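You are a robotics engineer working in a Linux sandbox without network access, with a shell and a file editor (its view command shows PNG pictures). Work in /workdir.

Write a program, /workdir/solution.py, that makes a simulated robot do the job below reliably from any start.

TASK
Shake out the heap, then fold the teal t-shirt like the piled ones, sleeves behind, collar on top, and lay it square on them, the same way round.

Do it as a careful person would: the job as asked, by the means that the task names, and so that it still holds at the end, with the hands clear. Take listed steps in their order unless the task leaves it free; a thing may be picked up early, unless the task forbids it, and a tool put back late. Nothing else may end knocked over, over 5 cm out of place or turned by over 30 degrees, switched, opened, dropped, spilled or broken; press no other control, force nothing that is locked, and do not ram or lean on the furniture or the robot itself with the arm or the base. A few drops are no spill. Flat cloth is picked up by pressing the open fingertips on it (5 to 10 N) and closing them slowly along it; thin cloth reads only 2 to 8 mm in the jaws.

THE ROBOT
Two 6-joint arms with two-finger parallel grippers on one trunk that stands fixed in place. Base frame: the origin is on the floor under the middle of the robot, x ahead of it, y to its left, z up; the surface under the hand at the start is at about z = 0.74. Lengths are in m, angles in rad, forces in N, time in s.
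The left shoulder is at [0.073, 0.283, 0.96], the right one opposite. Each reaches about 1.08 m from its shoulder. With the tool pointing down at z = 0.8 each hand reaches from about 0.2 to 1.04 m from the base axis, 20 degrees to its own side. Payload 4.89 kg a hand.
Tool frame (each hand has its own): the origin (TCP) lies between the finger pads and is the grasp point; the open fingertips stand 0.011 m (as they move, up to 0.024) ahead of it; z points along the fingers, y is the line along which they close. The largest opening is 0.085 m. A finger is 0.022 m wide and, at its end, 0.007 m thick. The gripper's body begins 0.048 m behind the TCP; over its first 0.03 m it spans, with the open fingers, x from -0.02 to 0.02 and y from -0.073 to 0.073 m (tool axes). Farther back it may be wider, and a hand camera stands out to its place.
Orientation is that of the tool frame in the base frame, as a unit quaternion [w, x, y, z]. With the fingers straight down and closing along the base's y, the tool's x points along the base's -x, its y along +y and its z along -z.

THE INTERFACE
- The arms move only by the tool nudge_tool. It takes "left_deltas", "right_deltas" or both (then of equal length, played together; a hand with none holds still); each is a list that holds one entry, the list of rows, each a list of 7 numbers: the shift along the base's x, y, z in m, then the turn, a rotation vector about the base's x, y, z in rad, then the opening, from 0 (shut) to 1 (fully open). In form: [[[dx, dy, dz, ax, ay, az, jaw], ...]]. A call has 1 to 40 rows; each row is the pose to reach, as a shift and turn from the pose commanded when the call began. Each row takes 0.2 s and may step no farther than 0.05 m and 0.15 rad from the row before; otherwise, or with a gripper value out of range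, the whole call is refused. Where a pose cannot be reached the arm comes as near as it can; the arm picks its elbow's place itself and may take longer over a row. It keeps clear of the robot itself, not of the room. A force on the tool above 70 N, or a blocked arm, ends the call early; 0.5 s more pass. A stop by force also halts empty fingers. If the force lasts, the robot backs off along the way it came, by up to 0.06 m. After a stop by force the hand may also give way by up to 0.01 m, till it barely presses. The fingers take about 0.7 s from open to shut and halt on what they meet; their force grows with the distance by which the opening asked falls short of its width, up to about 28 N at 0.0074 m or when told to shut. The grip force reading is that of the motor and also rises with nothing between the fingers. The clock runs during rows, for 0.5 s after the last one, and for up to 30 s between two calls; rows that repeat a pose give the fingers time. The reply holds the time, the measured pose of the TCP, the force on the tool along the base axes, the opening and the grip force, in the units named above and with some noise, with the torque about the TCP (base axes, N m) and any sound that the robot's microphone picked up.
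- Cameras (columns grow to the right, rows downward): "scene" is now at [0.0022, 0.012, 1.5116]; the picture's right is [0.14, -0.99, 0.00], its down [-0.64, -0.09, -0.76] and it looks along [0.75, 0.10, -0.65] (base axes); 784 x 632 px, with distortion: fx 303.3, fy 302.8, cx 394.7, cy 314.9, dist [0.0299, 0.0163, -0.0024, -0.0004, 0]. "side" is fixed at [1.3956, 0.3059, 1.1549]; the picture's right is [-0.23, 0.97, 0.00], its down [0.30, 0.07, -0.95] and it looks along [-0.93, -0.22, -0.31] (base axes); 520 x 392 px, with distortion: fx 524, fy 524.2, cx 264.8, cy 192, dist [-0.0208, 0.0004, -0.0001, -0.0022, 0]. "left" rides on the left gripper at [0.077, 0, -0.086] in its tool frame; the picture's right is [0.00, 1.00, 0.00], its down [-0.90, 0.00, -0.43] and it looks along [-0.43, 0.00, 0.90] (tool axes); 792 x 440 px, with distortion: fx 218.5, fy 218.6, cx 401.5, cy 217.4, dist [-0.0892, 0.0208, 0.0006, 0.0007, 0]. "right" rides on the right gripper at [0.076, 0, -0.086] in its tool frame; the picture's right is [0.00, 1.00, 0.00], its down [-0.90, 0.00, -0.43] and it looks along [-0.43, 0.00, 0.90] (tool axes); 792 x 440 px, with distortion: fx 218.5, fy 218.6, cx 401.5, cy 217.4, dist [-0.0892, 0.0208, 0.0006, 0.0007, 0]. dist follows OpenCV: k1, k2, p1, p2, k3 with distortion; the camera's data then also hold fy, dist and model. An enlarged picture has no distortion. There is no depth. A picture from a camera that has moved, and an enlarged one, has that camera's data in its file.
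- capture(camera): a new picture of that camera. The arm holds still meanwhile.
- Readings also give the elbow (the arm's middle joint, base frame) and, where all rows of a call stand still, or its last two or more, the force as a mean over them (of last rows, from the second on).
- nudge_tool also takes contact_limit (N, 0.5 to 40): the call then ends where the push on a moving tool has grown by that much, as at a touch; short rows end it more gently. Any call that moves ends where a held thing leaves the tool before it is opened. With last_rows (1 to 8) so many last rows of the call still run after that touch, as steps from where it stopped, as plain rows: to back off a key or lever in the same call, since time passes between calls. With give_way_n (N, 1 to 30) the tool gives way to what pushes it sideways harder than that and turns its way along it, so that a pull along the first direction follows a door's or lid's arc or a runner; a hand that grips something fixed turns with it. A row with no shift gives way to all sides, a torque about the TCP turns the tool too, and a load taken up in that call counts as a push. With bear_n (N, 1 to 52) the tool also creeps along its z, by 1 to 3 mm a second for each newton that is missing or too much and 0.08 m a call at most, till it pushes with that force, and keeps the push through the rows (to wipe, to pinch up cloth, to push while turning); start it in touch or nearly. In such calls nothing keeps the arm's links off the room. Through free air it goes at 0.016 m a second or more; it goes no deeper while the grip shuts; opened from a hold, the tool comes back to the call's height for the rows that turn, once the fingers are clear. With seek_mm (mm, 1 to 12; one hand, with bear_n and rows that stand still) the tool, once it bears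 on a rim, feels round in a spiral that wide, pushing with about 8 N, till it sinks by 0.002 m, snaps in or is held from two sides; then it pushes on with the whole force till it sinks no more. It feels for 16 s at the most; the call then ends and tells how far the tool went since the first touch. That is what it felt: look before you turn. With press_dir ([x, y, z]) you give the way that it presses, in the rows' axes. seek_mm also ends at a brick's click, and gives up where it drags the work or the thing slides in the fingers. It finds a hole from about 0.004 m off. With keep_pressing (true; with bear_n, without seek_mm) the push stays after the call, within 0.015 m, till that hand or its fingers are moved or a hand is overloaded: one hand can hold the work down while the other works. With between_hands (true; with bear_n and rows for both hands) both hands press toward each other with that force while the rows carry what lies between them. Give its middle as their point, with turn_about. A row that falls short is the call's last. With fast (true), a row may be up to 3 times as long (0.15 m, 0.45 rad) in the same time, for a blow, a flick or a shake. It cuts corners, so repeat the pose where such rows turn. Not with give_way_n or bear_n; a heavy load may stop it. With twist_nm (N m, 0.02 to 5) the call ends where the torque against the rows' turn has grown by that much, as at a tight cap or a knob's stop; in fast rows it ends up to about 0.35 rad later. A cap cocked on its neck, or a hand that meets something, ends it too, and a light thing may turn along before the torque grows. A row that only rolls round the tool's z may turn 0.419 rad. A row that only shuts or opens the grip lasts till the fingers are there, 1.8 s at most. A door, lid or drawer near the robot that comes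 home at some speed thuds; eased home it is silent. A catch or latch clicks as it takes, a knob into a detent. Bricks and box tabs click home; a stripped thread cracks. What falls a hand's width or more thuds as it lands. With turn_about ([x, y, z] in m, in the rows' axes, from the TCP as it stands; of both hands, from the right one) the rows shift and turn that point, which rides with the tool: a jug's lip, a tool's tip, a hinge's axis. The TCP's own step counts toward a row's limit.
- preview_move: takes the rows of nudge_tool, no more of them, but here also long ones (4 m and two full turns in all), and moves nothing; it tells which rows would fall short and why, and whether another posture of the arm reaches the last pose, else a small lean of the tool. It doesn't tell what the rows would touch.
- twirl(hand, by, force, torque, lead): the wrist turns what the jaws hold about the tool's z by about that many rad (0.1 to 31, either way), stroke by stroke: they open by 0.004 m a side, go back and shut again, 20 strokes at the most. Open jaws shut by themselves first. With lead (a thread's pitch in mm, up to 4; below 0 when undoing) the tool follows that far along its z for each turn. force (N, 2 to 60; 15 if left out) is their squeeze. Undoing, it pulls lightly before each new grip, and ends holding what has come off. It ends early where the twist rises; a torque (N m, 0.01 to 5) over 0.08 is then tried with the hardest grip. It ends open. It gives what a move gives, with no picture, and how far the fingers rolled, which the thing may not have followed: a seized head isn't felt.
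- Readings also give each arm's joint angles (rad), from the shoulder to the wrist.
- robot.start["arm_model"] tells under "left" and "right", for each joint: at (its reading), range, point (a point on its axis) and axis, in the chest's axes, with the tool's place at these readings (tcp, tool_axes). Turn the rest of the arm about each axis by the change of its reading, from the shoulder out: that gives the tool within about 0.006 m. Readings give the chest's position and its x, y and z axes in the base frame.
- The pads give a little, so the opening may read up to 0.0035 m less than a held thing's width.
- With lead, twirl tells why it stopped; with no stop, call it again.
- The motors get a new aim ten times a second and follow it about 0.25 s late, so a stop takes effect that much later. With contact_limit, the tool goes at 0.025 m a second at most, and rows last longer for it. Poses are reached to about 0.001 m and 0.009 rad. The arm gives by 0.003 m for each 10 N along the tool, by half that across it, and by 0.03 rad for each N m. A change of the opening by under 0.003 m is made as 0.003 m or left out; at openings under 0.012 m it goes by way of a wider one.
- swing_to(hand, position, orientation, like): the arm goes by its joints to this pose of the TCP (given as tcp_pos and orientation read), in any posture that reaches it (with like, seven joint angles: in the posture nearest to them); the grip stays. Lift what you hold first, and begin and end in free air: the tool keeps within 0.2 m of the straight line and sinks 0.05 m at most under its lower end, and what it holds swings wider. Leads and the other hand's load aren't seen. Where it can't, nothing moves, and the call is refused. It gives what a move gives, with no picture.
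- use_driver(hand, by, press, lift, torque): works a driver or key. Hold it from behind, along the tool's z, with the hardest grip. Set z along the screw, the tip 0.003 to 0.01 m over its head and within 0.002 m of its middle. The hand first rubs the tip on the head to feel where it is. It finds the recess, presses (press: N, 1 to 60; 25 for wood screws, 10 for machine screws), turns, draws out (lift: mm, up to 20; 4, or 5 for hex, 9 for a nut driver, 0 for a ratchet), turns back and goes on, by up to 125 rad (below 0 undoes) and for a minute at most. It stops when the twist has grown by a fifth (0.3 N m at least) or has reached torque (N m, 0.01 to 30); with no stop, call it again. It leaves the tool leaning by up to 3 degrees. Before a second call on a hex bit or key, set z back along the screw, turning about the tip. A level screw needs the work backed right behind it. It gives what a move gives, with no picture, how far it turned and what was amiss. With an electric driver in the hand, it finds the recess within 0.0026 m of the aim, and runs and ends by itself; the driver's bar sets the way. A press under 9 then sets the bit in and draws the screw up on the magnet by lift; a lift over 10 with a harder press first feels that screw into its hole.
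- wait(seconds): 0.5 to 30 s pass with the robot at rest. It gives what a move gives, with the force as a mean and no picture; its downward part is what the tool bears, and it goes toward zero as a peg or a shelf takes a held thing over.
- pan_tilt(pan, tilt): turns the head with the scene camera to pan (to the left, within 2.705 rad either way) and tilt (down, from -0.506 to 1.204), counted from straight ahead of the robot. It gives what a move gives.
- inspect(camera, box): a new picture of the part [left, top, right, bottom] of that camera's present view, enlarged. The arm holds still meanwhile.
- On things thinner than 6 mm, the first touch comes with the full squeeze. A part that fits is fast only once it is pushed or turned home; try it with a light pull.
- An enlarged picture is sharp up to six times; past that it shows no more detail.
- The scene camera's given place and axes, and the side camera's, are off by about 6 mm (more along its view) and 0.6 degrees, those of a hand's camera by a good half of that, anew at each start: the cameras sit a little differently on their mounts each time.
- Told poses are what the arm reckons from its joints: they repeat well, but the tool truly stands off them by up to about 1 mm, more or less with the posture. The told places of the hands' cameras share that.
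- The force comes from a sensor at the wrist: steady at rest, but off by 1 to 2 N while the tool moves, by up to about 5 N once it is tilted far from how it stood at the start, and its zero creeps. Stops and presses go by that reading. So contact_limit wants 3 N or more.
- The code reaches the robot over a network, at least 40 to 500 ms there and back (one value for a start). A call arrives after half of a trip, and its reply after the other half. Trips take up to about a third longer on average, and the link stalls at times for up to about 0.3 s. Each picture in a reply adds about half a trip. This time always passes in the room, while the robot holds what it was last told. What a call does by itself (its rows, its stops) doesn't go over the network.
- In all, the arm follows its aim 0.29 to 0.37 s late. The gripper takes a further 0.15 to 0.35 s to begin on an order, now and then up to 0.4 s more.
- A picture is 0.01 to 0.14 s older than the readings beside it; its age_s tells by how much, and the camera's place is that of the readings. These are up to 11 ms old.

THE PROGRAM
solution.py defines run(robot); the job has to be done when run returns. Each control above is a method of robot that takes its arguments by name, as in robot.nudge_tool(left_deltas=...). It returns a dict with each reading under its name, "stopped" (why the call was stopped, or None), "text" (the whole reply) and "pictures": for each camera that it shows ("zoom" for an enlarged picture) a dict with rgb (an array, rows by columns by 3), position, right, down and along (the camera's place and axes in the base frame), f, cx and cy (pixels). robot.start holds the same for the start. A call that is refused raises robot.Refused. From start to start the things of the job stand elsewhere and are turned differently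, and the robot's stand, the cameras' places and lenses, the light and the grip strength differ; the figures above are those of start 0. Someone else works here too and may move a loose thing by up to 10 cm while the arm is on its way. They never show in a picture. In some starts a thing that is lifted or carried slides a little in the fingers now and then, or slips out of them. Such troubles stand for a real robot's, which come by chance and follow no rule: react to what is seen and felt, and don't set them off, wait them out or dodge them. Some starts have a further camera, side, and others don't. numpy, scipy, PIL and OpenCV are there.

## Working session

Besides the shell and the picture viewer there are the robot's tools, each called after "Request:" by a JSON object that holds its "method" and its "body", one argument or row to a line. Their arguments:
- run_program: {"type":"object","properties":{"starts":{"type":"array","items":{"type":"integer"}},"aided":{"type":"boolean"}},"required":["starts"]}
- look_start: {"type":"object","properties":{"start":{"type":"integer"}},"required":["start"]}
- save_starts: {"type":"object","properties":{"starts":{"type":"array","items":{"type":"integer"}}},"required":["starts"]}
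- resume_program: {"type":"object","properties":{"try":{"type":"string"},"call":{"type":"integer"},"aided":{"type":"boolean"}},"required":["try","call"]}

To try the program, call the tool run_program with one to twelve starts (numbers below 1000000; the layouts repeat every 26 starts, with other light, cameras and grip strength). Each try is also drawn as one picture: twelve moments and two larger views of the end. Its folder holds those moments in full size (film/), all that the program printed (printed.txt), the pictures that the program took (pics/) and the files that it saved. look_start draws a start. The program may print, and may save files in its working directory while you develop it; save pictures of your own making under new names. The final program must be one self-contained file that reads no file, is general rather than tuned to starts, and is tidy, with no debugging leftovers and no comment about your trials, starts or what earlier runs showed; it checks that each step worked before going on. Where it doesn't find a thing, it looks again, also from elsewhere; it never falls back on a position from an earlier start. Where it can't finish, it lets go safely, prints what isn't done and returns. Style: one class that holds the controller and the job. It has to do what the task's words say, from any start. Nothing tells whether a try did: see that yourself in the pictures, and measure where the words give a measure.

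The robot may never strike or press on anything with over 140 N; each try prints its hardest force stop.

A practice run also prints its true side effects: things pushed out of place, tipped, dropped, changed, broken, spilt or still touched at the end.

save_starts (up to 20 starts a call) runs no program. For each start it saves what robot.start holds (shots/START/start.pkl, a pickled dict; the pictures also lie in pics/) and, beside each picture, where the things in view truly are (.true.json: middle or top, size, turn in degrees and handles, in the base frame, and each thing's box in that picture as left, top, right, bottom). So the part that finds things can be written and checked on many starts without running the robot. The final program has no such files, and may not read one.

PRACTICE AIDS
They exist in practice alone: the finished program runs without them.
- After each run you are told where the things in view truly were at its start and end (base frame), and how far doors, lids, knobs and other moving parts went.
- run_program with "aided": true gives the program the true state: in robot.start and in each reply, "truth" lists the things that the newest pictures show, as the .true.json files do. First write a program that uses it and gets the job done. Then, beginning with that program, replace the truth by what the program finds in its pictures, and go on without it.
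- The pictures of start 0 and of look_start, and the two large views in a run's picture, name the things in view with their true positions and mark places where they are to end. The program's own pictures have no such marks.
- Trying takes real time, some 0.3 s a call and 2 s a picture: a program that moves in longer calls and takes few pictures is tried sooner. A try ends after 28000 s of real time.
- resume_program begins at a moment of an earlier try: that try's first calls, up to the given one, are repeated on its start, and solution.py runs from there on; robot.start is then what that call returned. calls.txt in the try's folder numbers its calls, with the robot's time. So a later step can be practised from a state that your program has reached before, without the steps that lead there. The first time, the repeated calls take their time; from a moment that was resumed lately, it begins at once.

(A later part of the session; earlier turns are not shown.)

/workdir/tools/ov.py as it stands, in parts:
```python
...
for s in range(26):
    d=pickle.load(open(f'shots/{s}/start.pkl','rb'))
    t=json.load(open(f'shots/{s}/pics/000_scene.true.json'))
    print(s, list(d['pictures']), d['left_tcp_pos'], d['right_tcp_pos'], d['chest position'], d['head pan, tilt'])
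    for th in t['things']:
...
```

View /workdir/view/ov0.png

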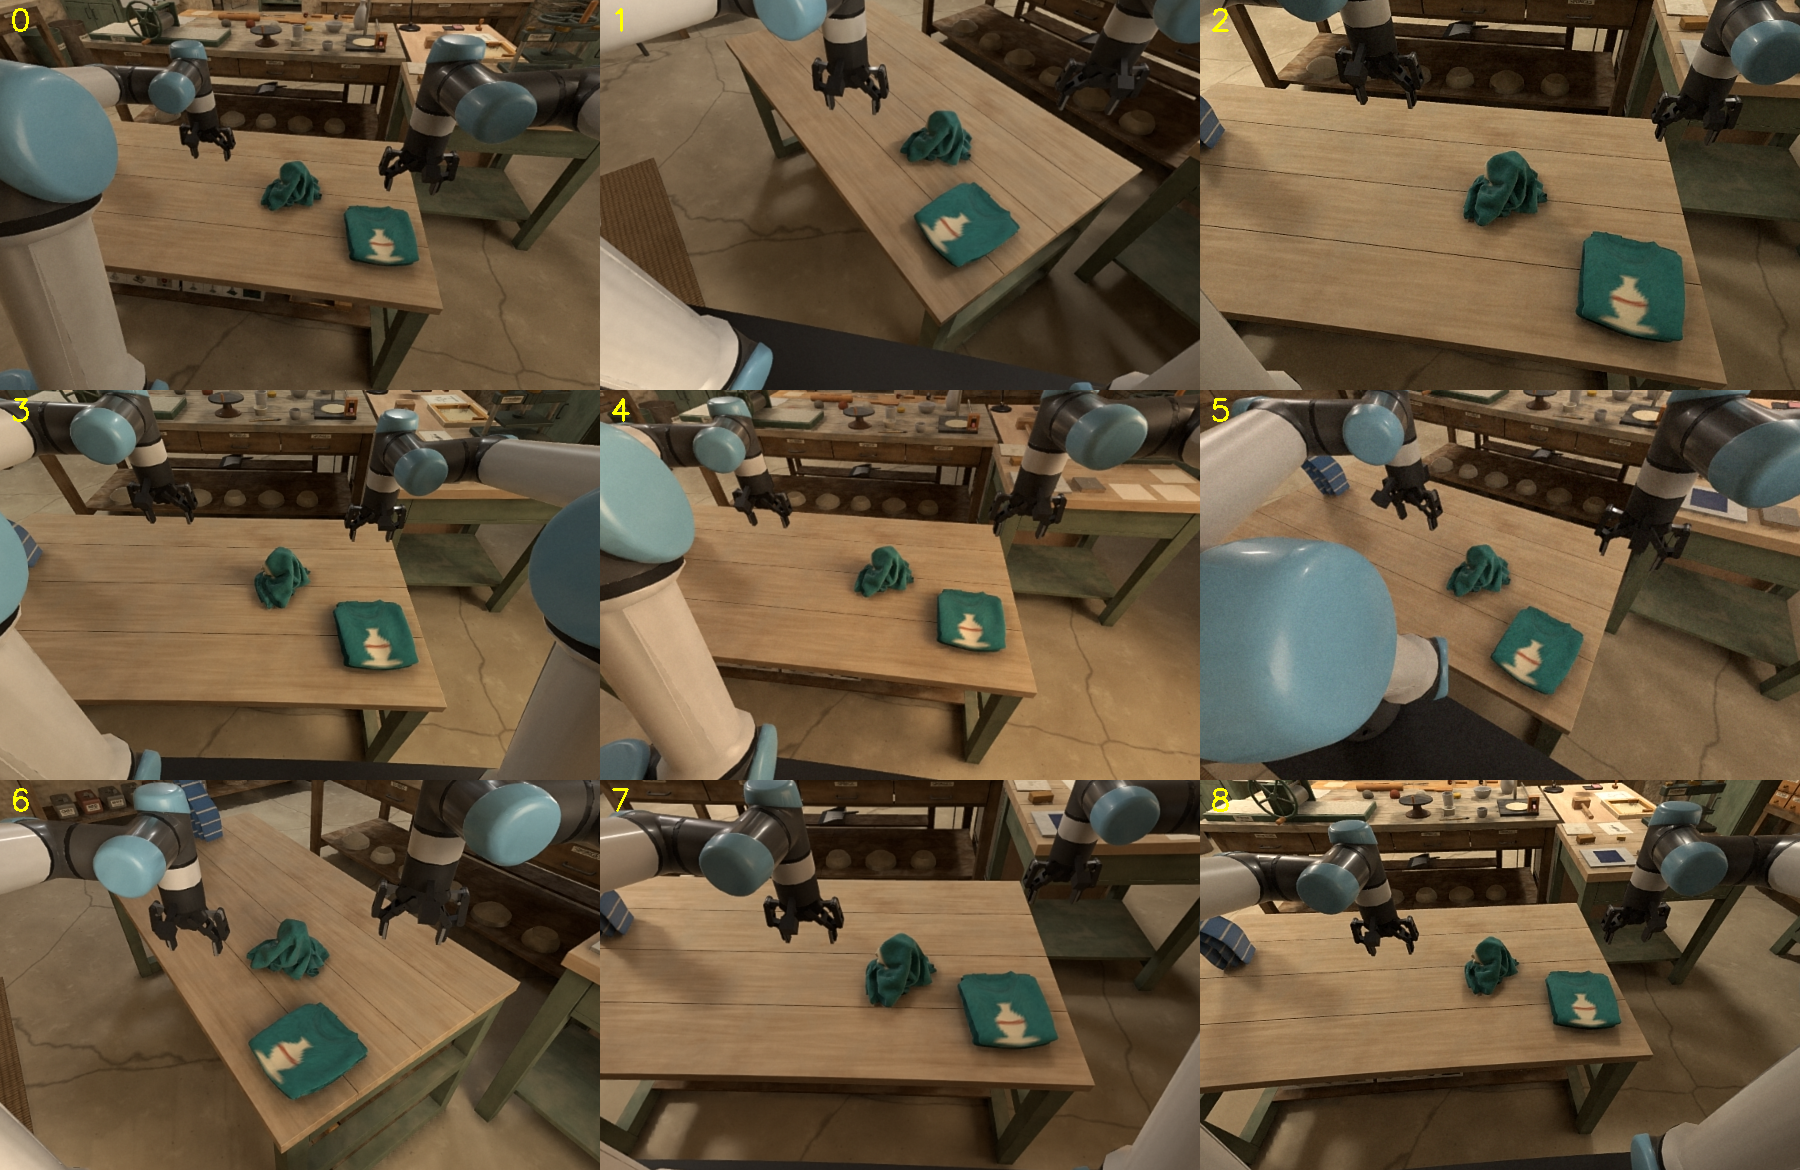

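View /workdir/view/ov9.png

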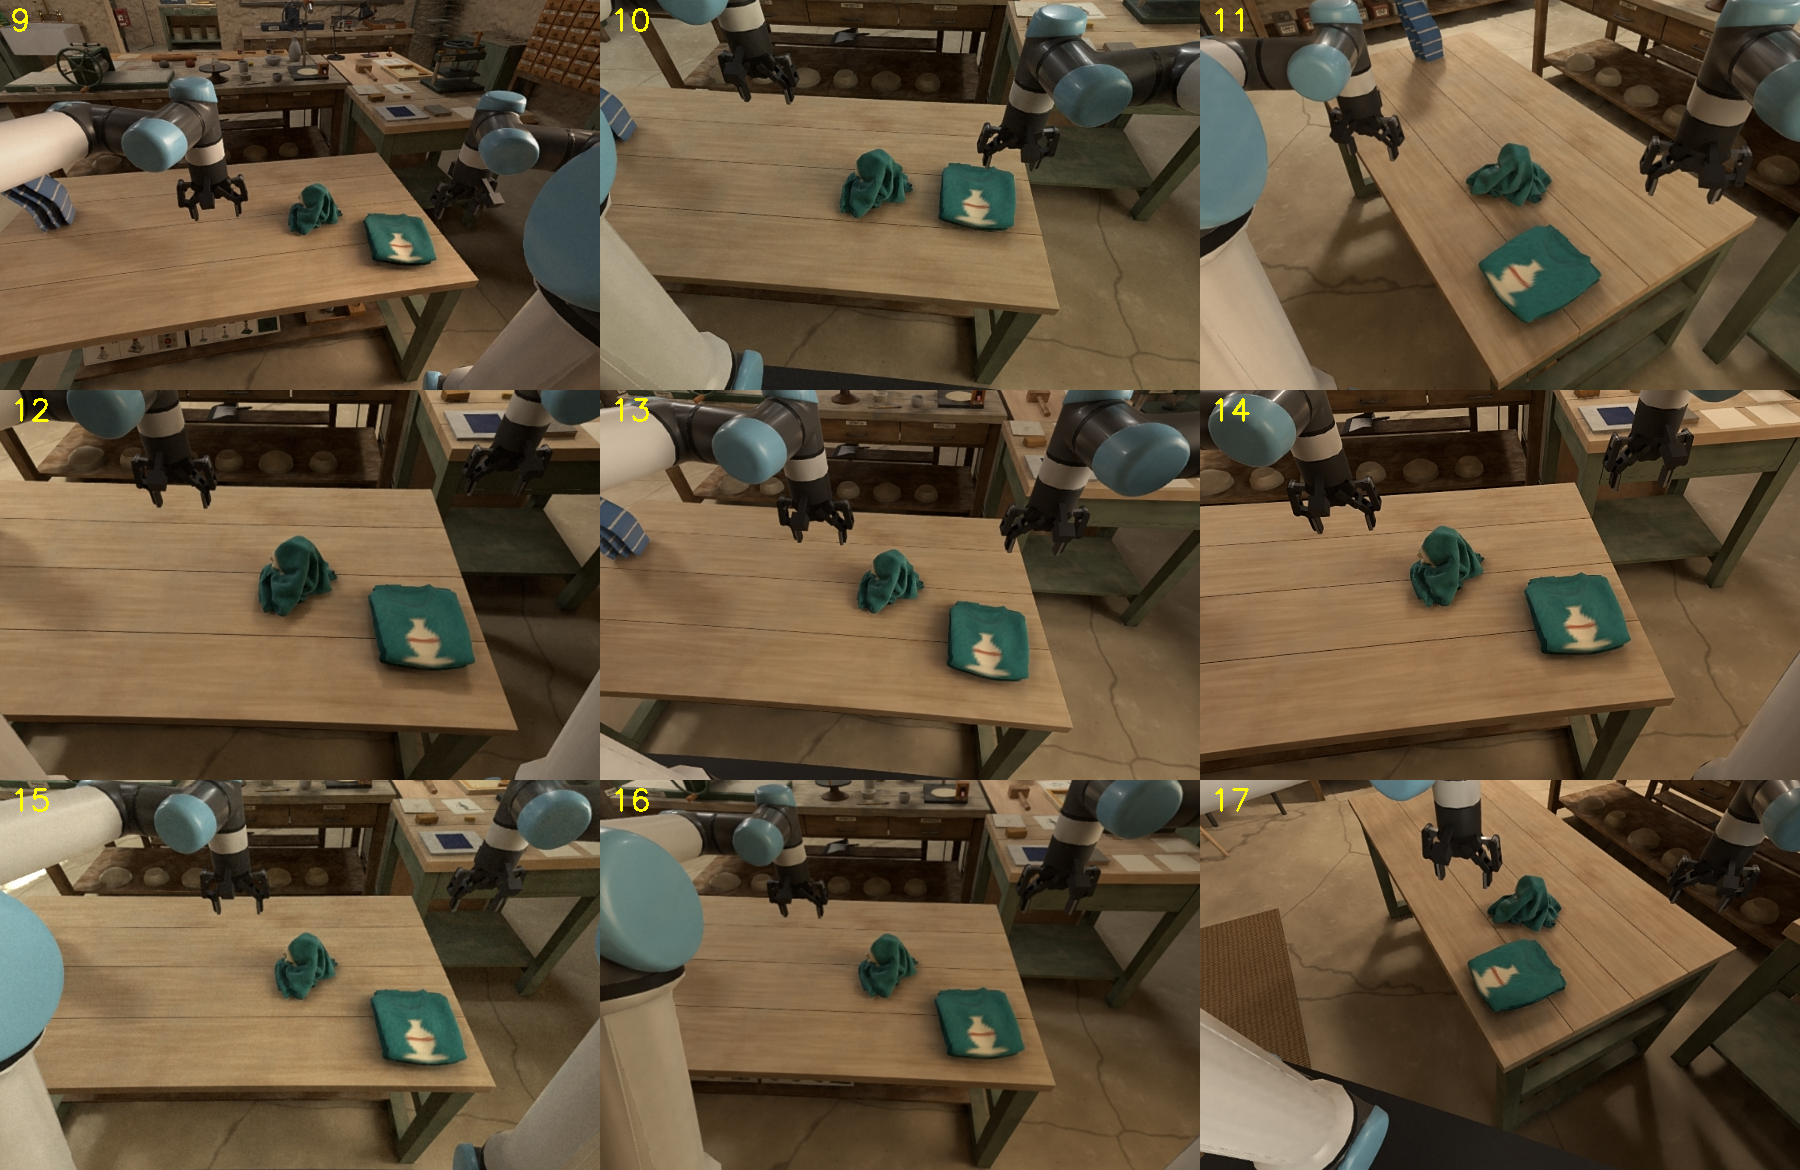

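View /workdir/view/ov18.png

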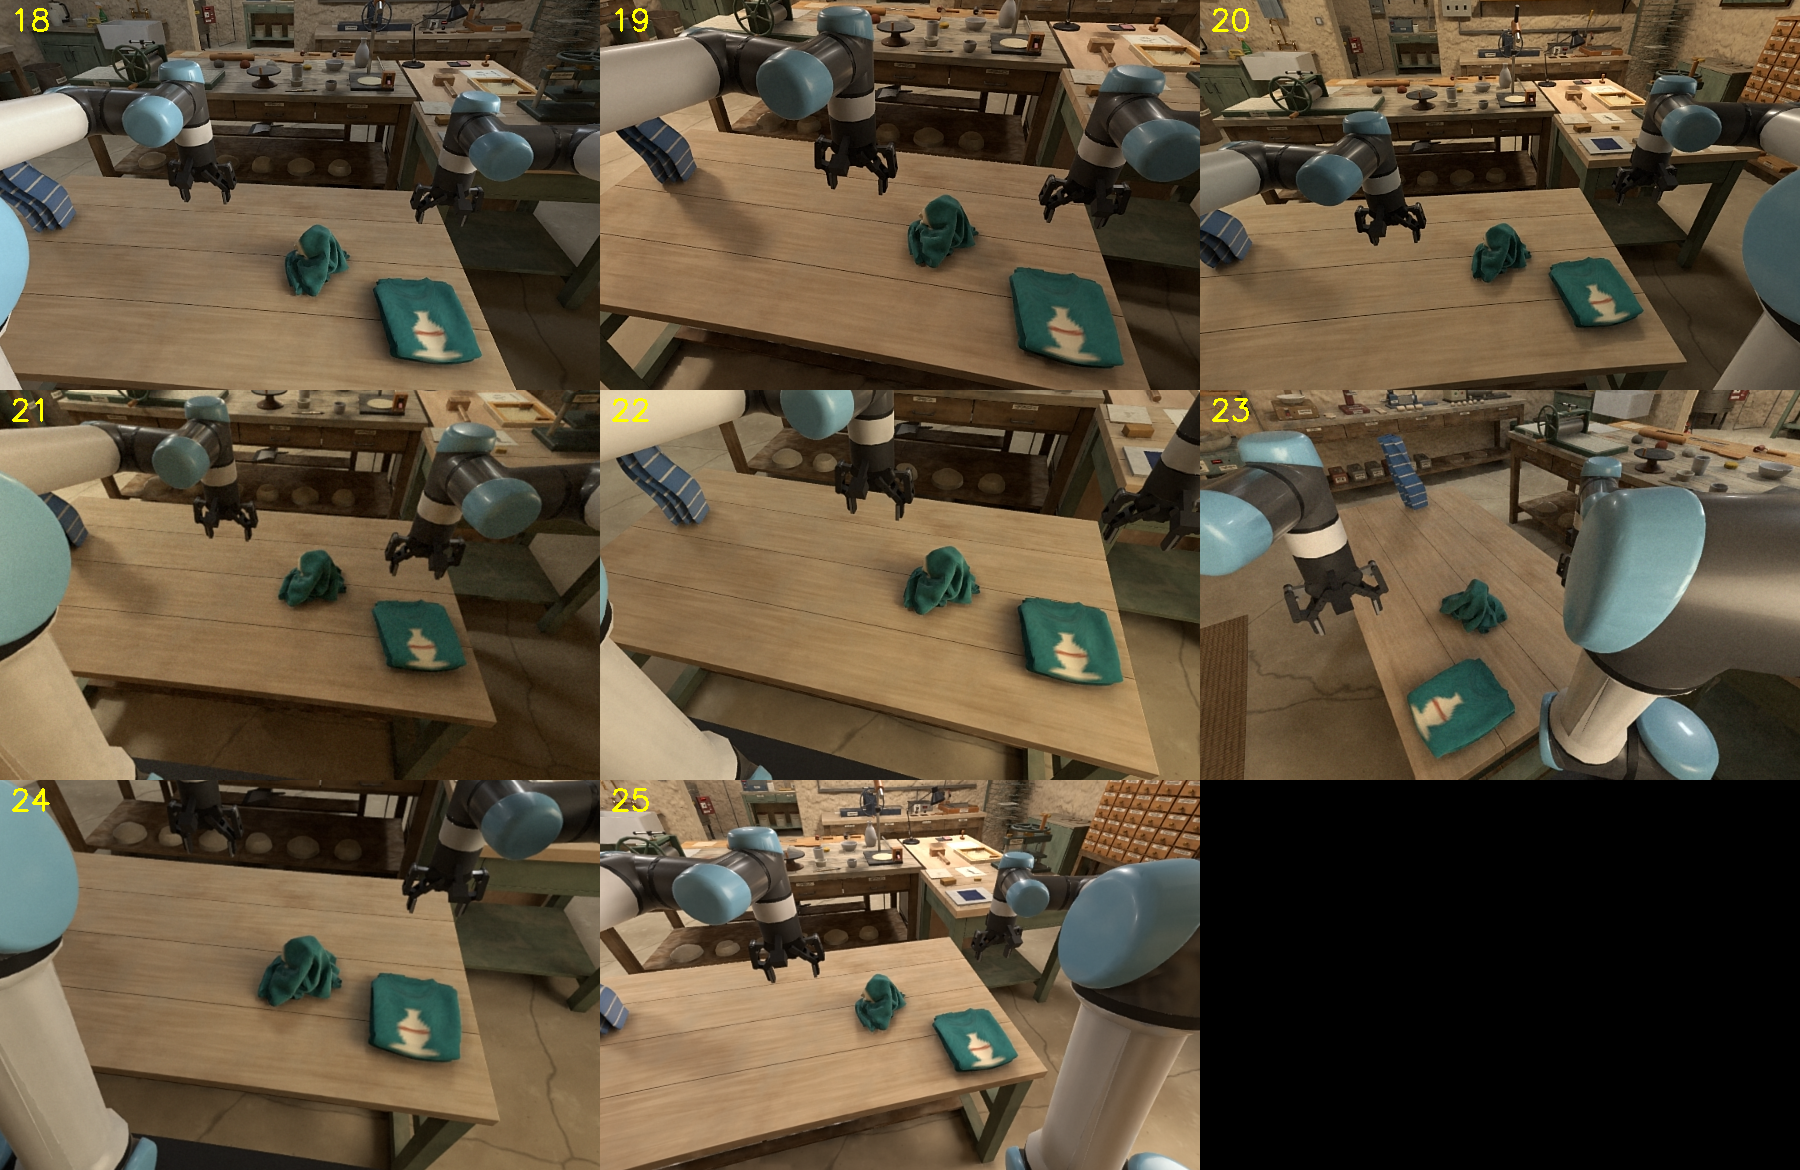

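```bash
cd /workdir; cat > tools/cam.py <<'E'
import numpy as np, cv2, json, pickle
def project(pic, P):
    P=np.asarray(P,float); d=P-np.asarray(pic['position'])
    z=d@np.asarray(pic['along']); ok=z>0.02; z=np.where(ok,z,1)
    x=d@np.asarray(pic['right'])/z; y=d@np.asarray(pic['down'])/z
    k1,k2,p1,p2,k3=pic.get('dist',[0]*5)
    r2=x*x+y*y; ok&=r2<6
    g=1+k1*r2+k2*r2*r2+k3*r2**3
    xd=x*g+2*p1*x*y+p2*(r2+2*x*x); yd=y*g+p1*(r2+2*y*y)+2*p2*x*y
    u=pic['f']*xd+pic['cx']; v=pic.get('fy',pic['f'])*yd+pic['cy']
    return np.stack([np.where(ok,u,-1e4),np.where(ok,v,-1e4)],-1)
def topview(pic,z=0.74,x0=0,x1=1.4,y0=-1.0,y1=1.2,res=0.002):
    xs=np.arange(x1,x0,-res); ys=np.arange(y1,y0,-res)
    X,Y=np.meshgrid(xs,ys,indexing='ij')
    uv=project(pic,np.stack([X,Y,np.full_like(X,z)],-1)).astype(np.float32)
    return cv2.remap(pic['rgb'],uv[...,0],uv[...,1],cv2.INTER_LINEAR)
def load(path):
    p=json.load(open(path.replace('.png','.json')))
    p['rgb']=cv2.imread(path)[:,:,::-1].copy()
    return p
def grid(im,x1,y1,res,step=0.1):
    im=im.copy(); H,W=im.shape[:2]
    for x in np.arange(-2,3,step):
        r=int(round((x1-x)/res))
        if 0<=r<H:
            im[r,::3]=(255,255,255); cv2.putText(im,f'{x:.1f}',(0,r),0,0.35,(255,255,0),1)
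    for y in np.arange(-2,3,step):
        c=int(round((y1-y)/res))
        if 0<=c<W:
            im[::3,c]=(255,255,255); cv2.putText(im,f'{y:.1f}',(c,10),0,0.35,(255,255,0),1)
    return im
E
cat > tools/ov2.py <<'E'
import sys; sys.path.insert(0,'tools')
from cam import *
ims=[]
for s in [0,1,5,6,9,17,19,23,24]:
    d=pickle.load(open(f'shots/{s}/start.pkl','rb'))
    im=grid(topview(d['pictures']['scene'],x1=1.6,x0=-0.1,y0=-1.0,y1=1.4,res=0.004),1.6,1.4,0.004,0.2)
    for y in (0.42,-0.42): cv2.circle(im,(int((1.4-y)/0.004),int((1.6-.06)/0.004)),8,(255,0,0),-1)
    cv2.putText(im,str(s),(30,50),0,1,(0,255,255),2)
    ims.append(im)
cv2.imwrite('view/top.png',np.vstack([np.hstack(ims[i:i+3]) for i in (0,3,6)])[:,:,::-1])
E
python3 tools/ov2.py; python3 - <<'E'
import json
for s in (0,1,19,23):
  for c in ('scene','left','right','side'):
    print(s,c,[t['name'] for t in json.load(open(f'/workdir/shots/{s}/pics/000_{c}.true.json'))['things']])
E
```

```text
0 scene ['teal t-shirt', 'folded teal t-shirt', 'folded teal t-shirt']
0 left ['teal t-shirt', 'folded teal t-shirt', 'folded teal t-shirt']
0 right ['teal t-shirt', 'folded teal t-shirt', 'folded teal t-shirt']
0 side ['teal t-shirt', 'folded teal t-shirt', 'folded teal t-shirt']
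1 scene ['teal t-shirt', 'folded teal t-shirt', 'folded teal t-shirt']
1 left ['teal t-shirt', 'folded teal t-shirt', 'folded teal t-shirt']
1 right ['teal t-shirt', 'folded teal t-shirt', 'folded teal t-shirt']
1 side ['teal t-shirt', 'folded teal t-shirt', 'folded teal t-shirt']
19 scene ['teal t-shirt', 'folded teal t-shirt', 'folded teal t-shirt']
19 left ['teal t-shirt', 'folded teal t-shirt', 'folded teal t-shirt']
19 right ['teal t-shirt', 'folded teal t-shirt', 'folded teal t-shirt']
19 side ['teal t-shirt', 'folded teal t-shirt', 'folded teal t-shirt']
23 scene ['teal t-shirt', 'folded teal t-shirt', 'folded teal t-shirt']
23 left ['teal t-shirt', 'folded teal t-shirt', 'folded teal t-shirt']
23 right ['teal t-shirt', 'folded teal t-shirt', 'folded teal t-shirt']
23 side ['teal t-shirt', 'folded teal t-shirt', 'folded teal t-shirt']
```

View /workdir/view/top.png

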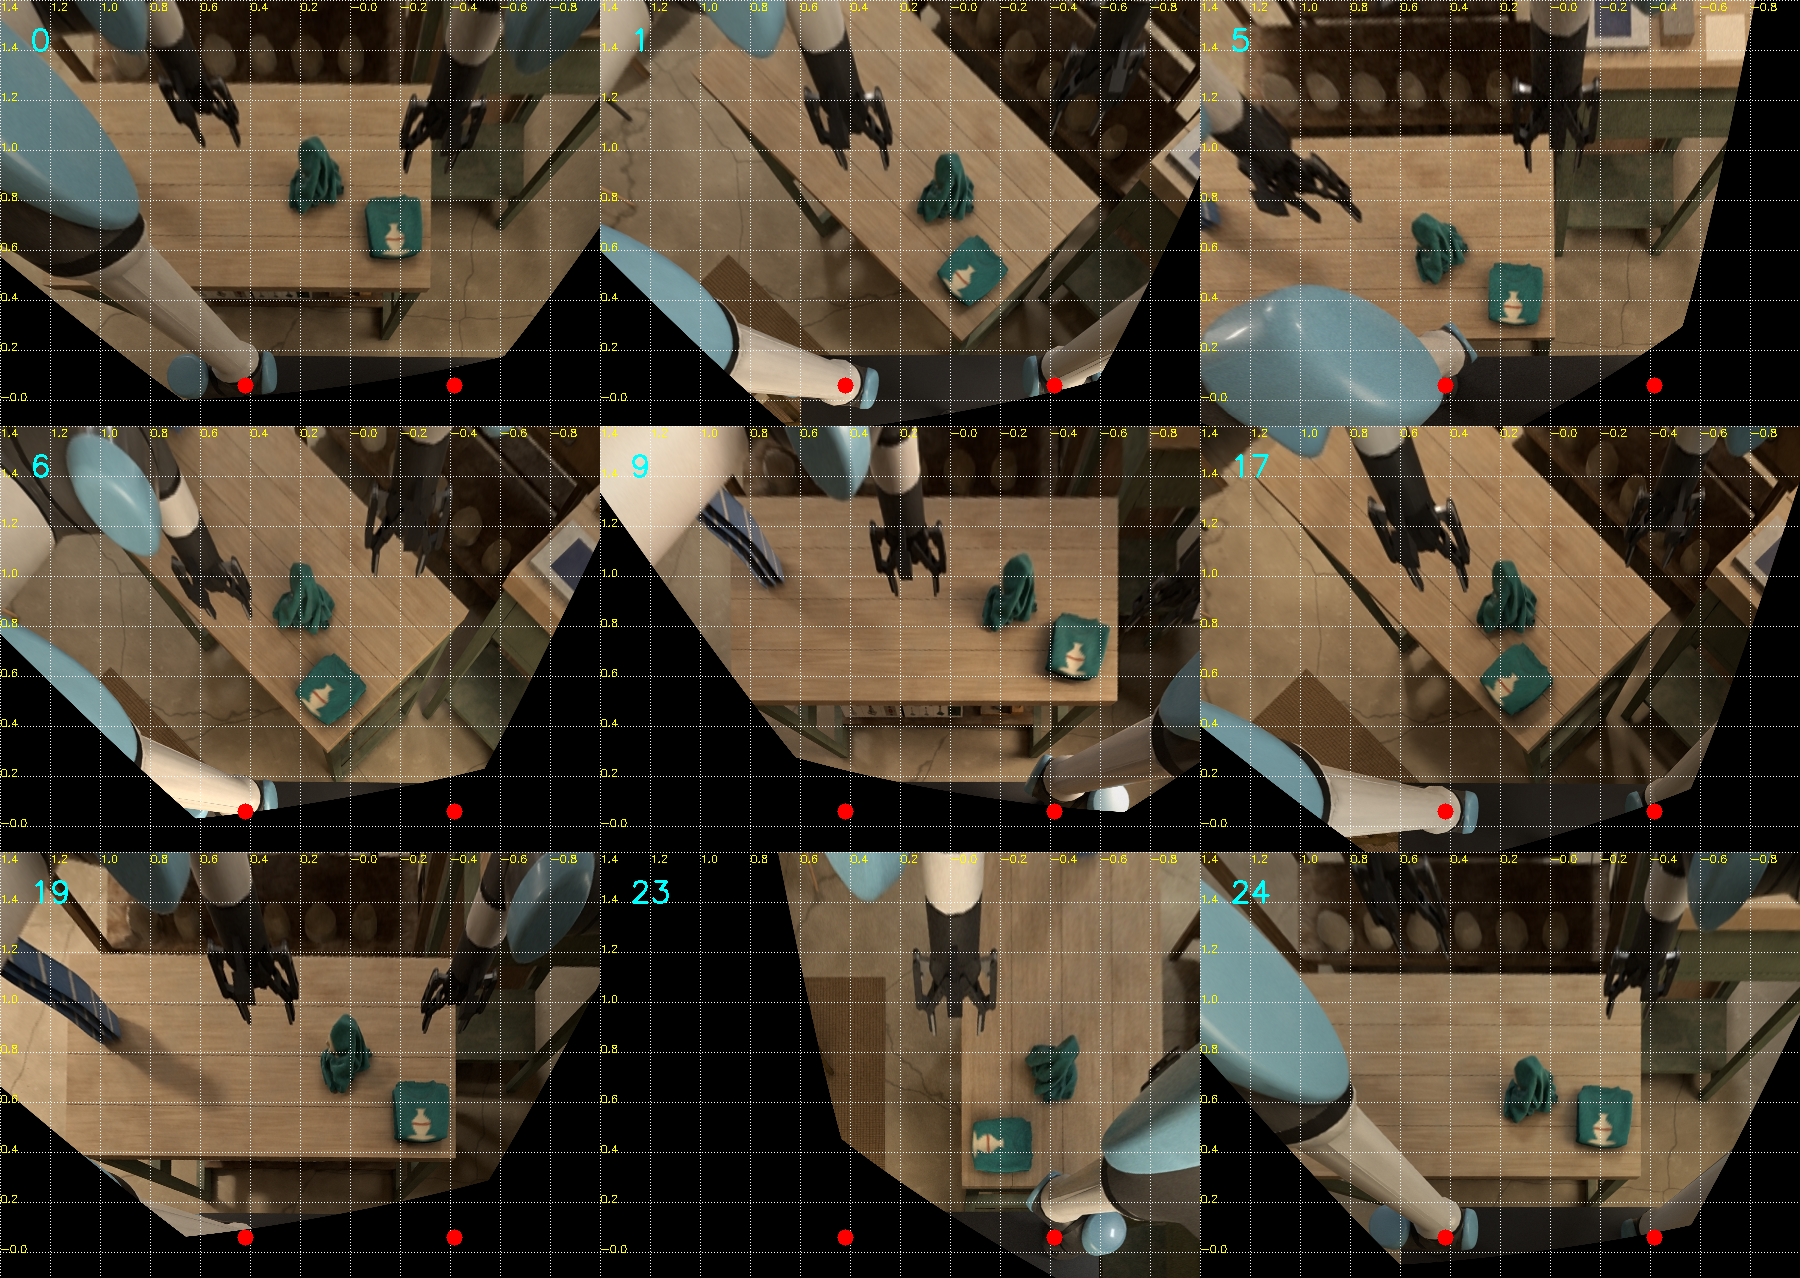

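```bash
cd /workdir; which gcc g++ cc clang tcc rustc go as ld; cat > solution.py <<'E'
import time, os, numpy as np
from scipy.spatial.transform import Rotation as Rot

def quat(q): return Rot.from_quat([q[1],q[2],q[3],q[0]])
DOWN=quat([0,0,1,0])
class B:
    def __init__(s,robot):
        s.r=robot; s.last=robot.start; s.jaw={'left':1,'right':1}
    def call(s,name,**k):
        t=time.time(); out=getattr(s.r,name)(**k)
        if 'left_tcp_pos' in out: s.last=out
        print(name,'real %.1f'%(time.time()-t),'clock',out.get('clock'),'stopped',out.get('stopped'),'pics',list(out.get('pictures',{})), [out.get(h+'_tcp_pos') for h in('left','right')],[out.get(h+'_grip_width') for h in('left','right')],[out.get(h+'_contact_force') for h in('left','right')],flush=True)
        return out
    def pos(s,h): return np.array(s.last[h+'_tcp_pos'])
    def rot(s,h): return quat(s.last[h+'_orientation'])
    def move(s,step=0.045,**k):
        tg={h:k.pop(h) for h in('left','right') if h in k}
        n=1;d={}
        for h,(p,R,j) in tg.items():
            dp=np.zeros(3) if p is None else np.array(p)-s.pos(h)
            dr=np.zeros(3) if R is None else (R*s.rot(h).inv()).as_rotvec()
            if j is not None: s.jaw[h]=j
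            d[h]=(dp,dr); n=max(n,int(np.ceil(np.linalg.norm(dp)/step)),int(np.ceil(np.linalg.norm(dr)/0.14)))
        for h,(dp,dr) in d.items():
            k[h+'_deltas']=[[[*map(float,dp*i/n),*map(float,dr*i/n),s.jaw[h]] for i in range(1,n+1)]]
        return s.call('nudge_tool',**k)
def project(pic,P):
    d=np.asarray(P)-pic['position']; z=d@pic['along']
    return pic['f']*(d@pic['right'])/z+pic['cx'],pic['f']*(d@pic['down'])/z+pic['cy']
def run(robot):
    print(os.getcwd(),os.listdir('.'),os.cpu_count(),[a for a in dir(robot) if not a.startswith('_')])
    b=B(robot)
    T={}
    for t in robot.start['truth']: T.setdefault(t['name'],t)
    heap=np.array(T['teal t-shirt']['centre']); pile=np.array(T['folded teal t-shirt']['centre'])
    sc=robot.start['pictures']['scene']
    for P in (heap,pile):
        u,v=project(sc,P)
        o=b.call('inspect',camera='scene',box=[int(u-70),int(v-56),int(u+70),int(v+56)])
    print(o['text'])
    o=b.move(right=([pile[0]-0.02,pile[1],0.92],DOWN,1),left=([heap[0]-0.02,heap[1]+0.05,0.97],DOWN,1))
    print(o['text']); print(o.get('truth'))
    b.call('capture',camera='right'); b.call('capture',camera='left')
    b.move(right=([0.45,-0.5,1.05],DOWN,1),left=([heap[0],heap[1],0.92],DOWN,1))
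    b.move(left=([heap[0],heap[1],0.81],DOWN,1))
    o=b.move(left=(None,None,0))
    print(o['text'])
    b.move(left=([heap[0],heap[1],1.1],DOWN,0))
    o=b.move(left=([0.68,0.1,1.35],DOWN,0))
    print(o['text'])
    o=b.call('capture',camera='scene'); print(o.get('truth'))
    b.call('capture',camera='side')
    b.call('wait',seconds=2)
E
```

```text
which: no gcc in (/usr/local/sbin:/usr/local/bin:/usr/sbin:/usr/bin:/sbin:/bin)
which: no g++ in (/usr/local/sbin:/usr/local/bin:/usr/sbin:/usr/bin:/sbin:/bin)
which: no cc in (/usr/local/sbin:/usr/local/bin:/usr/sbin:/usr/bin:/sbin:/bin)
which: no clang in (/usr/local/sbin:/usr/local/bin:/usr/sbin:/usr/bin:/sbin:/bin)
which: no tcc in (/usr/local/sbin:/usr/local/bin:/usr/sbin:/usr/bin:/sbin:/bin)
which: no rustc in (/usr/local/sbin:/usr/local/bin:/usr/sbin:/usr/bin:/sbin:/bin)
which: no go in (/usr/local/sbin:/usr/local/bin:/usr/sbin:/usr/bin:/sbin:/bin)
which: no as in (/usr/local/sbin:/usr/local/bin:/usr/sbin:/usr/bin:/sbin:/bin)
which: no ld in (/usr/local/sbin:/usr/local/bin:/usr/sbin:/usr/bin:/sbin:/bin)
```

Request:
{"method": "run_program", "body": {
  "starts": [2,19],
  "aided": true
}}

```text
start 2: the program ran to its end; ended at 18 s after 13 calls; force stops 0; side effects: class tee is still touched; picture: runs/003_start2/film.png
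truly, at the start (base frame, m): teal t-shirt middle [0.704, 0.087, 0.775], its own corners (two of the hem, then the upper outer ends) [[0.626, 0.106, 0.742], [0.708, 0.112, 0.741], [0.703, -0.013, 0.741], [0.658, 0.17, 0.743]], the middle of its top edge [0.786, 0.019, 0.742], 18% lying open; folded teal t-shirt middle [0.472, -0.213, 0.771], turned -97.0 degrees; folded teal t-shirt middle [0.482, -0.216, 0.75], turned -100.0 degrees
truly, at the end (base frame, m): teal t-shirt middle [0.676, 0.099, 1.169], its own corners (two of the hem, then the upper outer ends) [[0.623, 0.069, 1.08], [0.642, 0.123, 1.154], [0.718, 0.062, 1.063], [0.594, 0.122, 1.01]], the middle of its top edge [0.776, 0.079, 1.08], 13% lying open; folded teal t-shirt middle [0.472, -0.213, 0.771], turned -97.0 degrees; folded teal t-shirt middle [0.482, -0.216, 0.75], turned -100.0 degrees
-0.028, -0.358, 1.371]
left joints allow a turn about the tool's z of: [3.316, -2.618]
chest position: [0.0002, -0.0, 0.96]
chest axes: [[1.0, 0.0, 0.0], [0.0, 1.0, 0.0], [0.0, 0.0, 1.0]]
head pan, tilt: [0.14, 0.798]
nudge_tool real 39.2 clock 12.4 stopped None pics [] [[0.704, 0.0873, 1.1], [0.4507, -0.5001, 1.0498]] [0.0084, 0.0851] [[-0.3, 0.6, -1.6], [0.1, 0.4, 0.4]]
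nudge_tool real 23.9 clock 14.3 stopped None pics [] [[0.6855, 0.0964, 1.2826], [0.4507, -0.5002, 1.0497]] [0.0084, 0.0851] [[0.3, 0.1, -0.5], [-0.2, 0.3, 0.0]]
clock: 14.3
left_tcp_pos: [0.6855, 0.0964, 1.2826]
left_orientation: [0.001, 0.0, 1.0, -0.001]
left_contact_force: [0.3, 0.1, -0.5]
left_torque: [0.01, 0.04, 0.01]
left_grip_width: 0.0084
left_gripper_force: 23.0
left_joint angles: [0.286, 0.791, 0.0, 0.038, 0.831, 1.571, 0.286]
left_elbow: [0.348, 0.3279, 1.2591]
left hand out of reach, approached as far as the arm can: row 5 (row 5: joint 3 at its end (1 is at the shoulder); short by 0.026 m and 0.0 rad)
right_tcp_pos: [0.4507, -0.5002, 1.0497]
right_orientation: [-0.002, 0.0, 1.0, 0.003]
right_contact_force: [-0.2, 0.3, 0.0]
right_torque: [-0.02, -0.02, -0.01]
right_grip_width: 0.0851
right_gripper_force: 0.1
right_joint angles: [-0.546, -0.257, 0.0, 2.03, 1.768, 1.569, -0.548]
right_elbow: [-0.028, -0.358, 1.371]
left joints allow a turn about the tool's z of: [3.316, -2.618]
chest position: [0.0003, -0.0, 0.96]
chest axes: [[1.0, 0.0, -0.0001], [0.0, 1.0, 0.0], [0.0001, 0.0, 1.0]]
head pan, tilt: [0.14, 0.798]
capture real 4.9 clock None stopped None pics ['scene'] [None, None] [None, None] [None, None]
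[{'name': 'teal t-shirt', 'centre': [0.676, 0.099, 1.169], 'corners': [[0.564, 0.092, 1.155], [0.617, 0.021, 1.116], [0.79, 0.09, 1.078], [0.674, 0.18, 1.041]], 'top_z': 1.309, 'own_corners': [[0.623, 0.067, 1.081], [0.642, 0.122, 1.154], [0.719, 0.063, 1.063], [0.597, 0.119, 1.009]], 'lies_open': 0.13, 'neck': [0.777, 0.08, 1.08]}, {'name': 'folded teal t-shirt', 'centre': [0.472, -0.213, 0.771], 'size': [0.215, 0.244, 0.021], 'yaw': -97.0, 'tilt': 0, 'foot_top_z': [0.761, 0.781]}, {'name': 'folded teal t-shirt', 'centre': [0.482, -0.216, 0.75], 'size': [0.215, 0.244, 0.021], 'yaw': -100.0, 'tilt': 0, 'foot_top_z': [0.738, 0.762]}]
capture real 5.6 clock None stopped None pics ['side'] [None, None] [None, None] [None, None]
wait real 28.9 clock 17.7 stopped None pics [] [[0.6852, 0.0964, 1.2826], [0.4506, -0.5002, 1.0498]] [0.008, 0.0851] [[0.2, 0.3, -0.3], [-0.4, 0.2, 0.0]]

start 19: the program ran to its end; ended at 18 s after 13 calls; force stops 0; side effects: class tee is still touched; picture: runs/003_start19/film.png
truly, at the start (base frame, m): teal t-shirt middle [0.775, 0.026, 0.775], its own corners (two of the hem, then the upper outer ends) [[0.696, 0.019, 0.742], [0.771, 0.051, 0.741], [0.808, -0.068, 0.741], [0.704, 0.089, 0.743]], the middle of its top edge [0.875, -0.01, 0.742], 18% lying open; folded teal t-shirt middle [0.568, -0.271, 0.771], turned -89.0 degrees; folded teal t-shirt middle [0.576, -0.267, 0.75], turned -92.0 degrees
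truly, at the end (base frame, m): teal t-shirt middle [0.72, 0.065, 1.11], its own corners (two of the hem, then the upper outer ends) [[0.674, 0.034, 1.04], [0.704, 0.09, 1.094], [0.813, 0.046, 1.02], [0.64, 0.051, 0.938]], the middle of its top edge [0.804, 0.096, 1.007], 11% lying open; folded teal t-shirt middle [0.568, -0.271, 0.771], turned -89.0 degrees; folded teal t-shirt middle [0.576, -0.267, 0.75], turned -92.0 degrees
-0.0291, -0.358, 1.371]
left joints allow a turn about the tool's z of: [3.316, -2.618]
chest position: [-0.0, 0.0001, 0.9602]
chest axes: [[1.0, 0.0, 0.0], [0.0, 1.0, 0.0], [0.0, 0.0, 1.0]]
head pan, tilt: [0.185, 0.667]
nudge_tool real 37.5 clock 13.5 stopped None pics [] [[0.7742, 0.0269, 1.1], [0.4504, -0.4998, 1.0501]] [0.0093, 0.0852] [[-0.2, -0.8, -0.6], [-0.3, 0.2, 0.0]]
nudge_tool real 20.9 clock 15.0 stopped None pics [] [[0.726, 0.0637, 1.2235], [0.4505, -0.4996, 1.0501]] [0.0093, 0.0852] [[0.1, 0.0, -0.8], [0.2, 0.3, 0.3]]
clock: 15.0
left_tcp_pos: [0.726, 0.0637, 1.2235]
left_orientation: [0.002, -0.004, 1.0, -0.002]
left_contact_force: [0.1, 0.0, -0.8]
left_torque: [0.05, 0.02, -0.01]
left_grip_width: 0.0093
left_gripper_force: 30.2
left_joint angles: [0.312, 0.894, 0.0, 0.023, 0.922, 1.567, 0.319]
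left_elbow: [0.3729, 0.3119, 1.2259]
left hand out of reach, approached as far as the arm can: row 4 (row 4: joint 3 at its end (1 is at the shoulder); short by 0.02 m and 0.0 rad)
right_tcp_pos: [0.4505, -0.4996, 1.0501]
right_orientation: [0.0, 0.0, 1.0, 0.0]
right_contact_force: [0.2, 0.3, 0.3]
right_torque: [-0.03, 0.03, -0.01]
right_grip_width: 0.0852
right_gripper_force: 0.2
right_joint angles: [-0.545, -0.258, 0.0, 2.033, 1.773, 1.571, -0.545]
right_elbow: [-0.0291, -0.358, 1.371]
left joints allow a turn about the tool's z of: [3.316, -2.618]
chest position: [-0.0, 0.0002, 0.9602]
chest axes: [[1.0, 0.0, 0.0], [0.0, 1.0, 0.0], [0.0, 0.0, 1.0]]
head pan, tilt: [0.185, 0.667]
capture real 3.1 clock None stopped None pics ['scene'] [None, None] [None, None] [None, None]
[{'name': 'teal t-shirt', 'centre': [0.719, 0.065, 1.11], 'corners': [[0.651, -0.003, 1.027], [0.809, 0.03, 1.124], [0.804, 0.096, 1.008], [0.666, 0.141, 0.975]], 'top_z': 1.258, 'own_corners': [[0.673, 0.033, 1.041], [0.704, 0.089, 1.094], [0.812, 0.046, 1.02], [0.641, 0.048, 0.939]], 'lies_open': 0.11, 'neck': [0.804, 0.096, 1.008]}, {'name': 'folded teal t-shirt', 'centre': [0.568, -0.271, 0.771], 'size': [0.215, 0.244, 0.021], 'yaw': -89.0, 'tilt': 0, 'foot_top_z': [0.761, 0.781]}, {'name': 'folded teal t-shirt', 'centre': [0.576, -0.267, 0.75], 'size': [0.215, 0.244, 0.021], 'yaw': -92.0, 'tilt': 0, 'foot_top_z': [0.738, 0.762]}]
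capture real 2.6 clock None stopped None pics ['side'] [None, None] [None, None] [None, None]
wait real 33.0 clock 17.7 stopped None pics [] [[0.7263, 0.0635, 1.2232], [0.4505, -0.4997, 1.05]] [0.0093, 0.0852] [[0.4, -0.1, -0.8], [0.0, 0.1, 0.2]]
```

```bash
cd /workdir; ls -R runs | head -80; cat runs/003_start2/printed.txt | cut -c1-400 | head -120; cat runs/003_start2/calls.txt; grep real runs/003_start19/printed.txt | cut -c1-60
```

```text
runs:
003_start19
003_start2

runs/003_start19:
calls.txt
film
film.png
pics
printed.txt
solution.py

runs/003_start19/film:
00_0s.png
01_0s.png
02_6s.png
03_6s.png
04_6s.png
05_11s.png
06_11s.png
07_15s.png
08_15s.png
09_15s.png
10_18s.png
11_18s.png

runs/003_start19/pics:
000_left.json
000_left.png
000_right.json
000_right.png
000_scene.json
000_scene.png
000_side.json
000_side.png
001_zoom.json
001_zoom.png
002_zoom.json
002_zoom.png
004_right.json
004_right.png
005_left.json
005_left.png
013_scene.json
013_scene.png
014_side.json
014_side.png

runs/003_start2:
calls.txt
film
film.png
pics
printed.txt
solution.py

runs/003_start2/film:
00_0s.png
01_0s.png
02_6s.png
03_6s.png
04_6s.png
05_12s.png
06_12s.png
07_15s.png
08_15s.png
09_15s.png
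10_18s.png
11_18s.png

runs/003_start2/pics:
000_left.json
000_left.png
000_right.json
000_right.png
000_scene.json
000_scene.png
000_side.json
000_side.png
001_zoom.json
/workdir/runs/003_start2 ['.link', 'solution.py', 'printed.txt', 'pics'] 2 ['Refused', 'start']
inspect real 1.7 clock None stopped None pics ['zoom'] [None, None] [None, None] [None, None]
inspect real 1.6 clock None stopped None pics ['zoom'] [None, None] [None, None] [None, None]
5.66 times; it has an f, cx and cy of its own
nudge_tool real 3.1 clock 2.7 stopped None pics [] [[0.6836, 0.137, 0.9702], [0.4514, -0.213, 0.9207]] [0.0851, 0.0851] [[-0.2, 0.3, 0.4], [0.0, 0.0, 0.5]]
clock: 2.7
left_tcp_pos: [0.6836, 0.137, 0.9702]
left_orientation: [-0.001, 0.0, 1.0, 0.001]
left_contact_force: [-0.2, 0.3, 0.4]
left_torque: [-0.06, -0.03, 0.0]
left_grip_width: 0.0851
left_gripper_force: 0.0
left_joint angles: [0.229, 0.489, 0.0, 1.4, 1.887, 1.573, 0.229]
left_elbow: [0.2531, 0.3678, 1.335]
right_tcp_pos: [0.4514, -0.213, 0.9207]
right_orientation: [0.002, 0.001, 1.0, -0.001]
right_contact_force: [0.0, 0.0, 0.5]
right_torque: [-0.02, 0.02, 0.01]
right_grip_width: 0.0851
right_gripper_force: 0.1
right_joint angles: [0.18, -0.002, 0.0, 2.176, 2.176, 1.574, 0.182]
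right_elbow: [0.0579, -0.413, 1.3852]
left joints allow a turn about the tool's z of: [3.142, -2.793]
right joints allow a turn about the tool's z of: [2.793, -3.142]
chest position: [0.0001, -0.0, 0.96]
chest axes: [[1.0, -0.0002, 0.0], [0.0002, 1.0, 0.0], [0.0, 0.0, 1.0]]
head pan, tilt: [0.14, 0.798]
[{'name': 'teal t-shirt', 'centre': [0.704, 0.087, 0.775], 'corners': [[0.609, 0.174, 0.743], [0.693, -0.027, 0.75], [0.8, 0.01, 0.744], [0.758, 0.164, 0.75]], 'top_z': 0.869, 'own_corners': [[0.626, 0.106, 0.742], [0.708, 0.112, 0.741], [0.703, -0.013, 0.741], [0.658, 0.17, 0.743]], 'lies_open': 0.18, 'neck': [0.786, 0.019, 0.742]}, {'name': 'folded teal t-shirt', 'centre': [0.472, -0.213, 0.771]
capture real 1.7 clock None stopped None pics ['right'] [None, None] [None, None] [None, None]
capture real 1.8 clock None stopped None pics ['left'] [None, None] [None, None] [None, None]
nudge_tool real 3.9 clock 5.8 stopped None pics [] [[0.7039, 0.0869, 0.9197], [0.4504, -0.5001, 1.0495]] [0.0851, 0.0851] [[0.1, 0.7, 0.7], [0.1, 0.6, -0.3]]
nudge_tool real 12.3 clock 7.2 stopped None pics [] [[0.7047, 0.0875, 0.8103], [0.4507, -0.5001, 1.0498]] [0.0851, 0.0851] [[0.3, 0.8, 0.4], [0.1, 0.6, 0.1]]
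nudge_tool real 46.2 clock 10.1 stopped None pics [] [[0.7045, 0.0873, 0.8106], [0.4506, -0.5001, 1.0498]] [0.0084, 0.0851] [[0.2, -0.1, 1.1], [0.1, 0.5, 0.3]]
clock: 10.1
left_tcp_pos: [0.7045, 0.0873, 0.8106]
left_orientation: [0.001, 0.0, 1.0, -0.001]
left_contact_force: [0.2, -0.1, 1.1]
left_mean force: [0.2, 0.2, 0.75]
left_torque: [-0.04, 0.03, 0.0]
left_grip_width: 0.0084
left_gripper_force: 23.5
left_joint angles: [0.29, 0.745, 0.0, 1.422, 2.168, 1.569, 0.291]
left_elbow: [0.3341, 0.3308, 1.273]
right_tcp_pos: [0.4506, -0.5001, 1.0498]
right_orientation: [-0.002, 0.0, 1.0, 0.003]
right_contact_force: [0.1, 0.5, 0.3]
right_mean force: [0.11, 0.53, 0.18]
right_torque: [-0.06, 0.03, -0.01]
right_grip_width: 0.0851
right_gripper_force: 0.1
right_joint angles: [-0.546, -0.257, 0.0, 2.03, 1.768, 1.569, -0.546]
right_elbow: [-0.028, -0.358, 1.371]
left joints allow a turn about the tool's z of: [3.316, -2.618]
chest position: [0.0002, -0.0, 0.96]
chest axes: [[1.0, 0.0, 0.0], [0.0, 1.0, 0.0], [0.0, 0.0, 1.0]]
head pan, tilt: [0.14, 0.798]
nudge_tool real 39.2 clock 12.4 stopped None pics [] [[0.704, 0.0873, 1.1], [0.4507, -0.5001, 1.0498]] [0.0084, 0.0851] [[-0.3, 0.6, -1.6], [0.1, 0.4, 0.4]]
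nudge_tool real 23.9 clock 14.3 stopped None pics [] [[0.6855, 0.0964, 1.2826], [0.4507, -0.5002, 1.0497]] [0.0084, 0.0851] [[0.3, 0.1, -0.5], [-0.2, 0.3, 0.0]]
clock: 14.3
left_tcp_pos: [0.6855, 0.0964, 1.2826]
left_orientation: [0.001, 0.0, 1.0, -0.001]
left_contact_force: [0.3, 0.1, -0.5]
left_torque: [0.01, 0.04, 0.01]
left_grip_width: 0.0084
left_gripper_force: 23.0
left_joint angles: [0.286, 0.791, 0.0, 0.038, 0.831, 1.571, 0.286]
left_elbow: [0.348, 0.3279, 1.2591]
left hand out of reach, approached as far as the arm can: row 5 (row 5: joint 3 at its end (1 is at the shoulder); short by 0.026 m and 0.0 rad)
right_tcp_pos: [0.4507, -0.5002, 1.0497]
right_orientation: [-0.002, 0.0, 1.0, 0.003]
right_contact_force: [-0.2, 0.3, 0.0]
right_torque: [-0.02, -0.02, -0.01]
right_grip_width: 0.0851
right_gripper_force: 0.1
right_joint angles: [-0.546, -0.257, 0.0, 2.03, 1.768, 1.569, -0.548]
right_elbow: [-0.028, -0.358, 1.371]
left joints allow a turn about the tool's z of: [3.316, -2.618]
chest position: [0.0003, -0.0, 0.96]
chest axes: [[1.0, 0.0, -0.0001], [0.0, 1.0, 0.0], [0.0001, 0.0, 1.0]]
head pan, tilt: [0.14, 0.798]
capture real 4.9 clock None stopped None pics ['scene'] [None, None] [None, None] [None, None]
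[{'name': 'teal t-shirt', 'centre': [0.676, 0.099, 1.169], 'corners': [[0.564, 0.092, 1.155], [0.617, 0.021, 1.116], [0.79, 0.09, 1.078], [0.674, 0.18, 1.041]], 'top_z': 1.309, 'own_corners': [[0.623, 0.067, 1.081], [0.642, 0.122, 1.154], [0.719, 0.063, 1.063], [0.597, 0.119, 1.009]], 'lies_open': 0.13, 'neck': [0.777, 0.08, 1.08]}, {'name': 'folded teal t-shirt', 'centre': [0.472, -0.213, 0.771],
capture real 5.6 clock None stopped None pics ['side'] [None, None] [None, None] [None, None]
wait real 28.9 clock 17.7 stopped None pics [] [[0.6852, 0.0964, 1.2826], [0.4506, -0.5002, 1.0498]] [0.008, 0.0851] [[0.2, 0.3, -0.3], [-0.4, 0.2, 0.0]]
1 0.2 s inspect
2 0.5 s inspect
3 2.7 s nudge_tool
4 2.9 s capture
5 3.3 s capture
6 5.8 s nudge_tool
7 7.2 s nudge_tool
8 10.1 s nudge_tool
9 12.4 s nudge_tool
10 14.3 s nudge_tool
11 14.5 s capture
12 14.9 s capture
13 17.7 s wait
inspect real 1.7 clock None stopped None pics ['zoom'] [None
inspect real 1.3 clock None stopped None pics ['zoom'] [None
nudge_tool real 3.7 clock 3.2 stopped None pics [] [[0.7549,
capture real 1.5 clock None stopped None pics ['right'] [Non
capture real 1.4 clock None stopped None pics ['left'] [None
nudge_tool real 4.5 clock 5.6 stopped None pics [] [[0.7752,
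nudge_tool real 21.4 clock 7.8 stopped None pics [] [[0.7755
nudge_tool real 54.1 clock 11.3 stopped None pics [] [[0.775
nudge_tool real 37.5 clock 13.5 stopped None pics [] [[0.774
nudge_tool real 20.9 clock 15.0 stopped None pics [] [[0.726
capture real 3.1 clock None stopped None pics ['scene'] [Non
capture real 2.6 clock None stopped None pics ['side'] [None
wait real 33.0 clock 17.7 stopped None pics [] [[0.7263, 0.0
```

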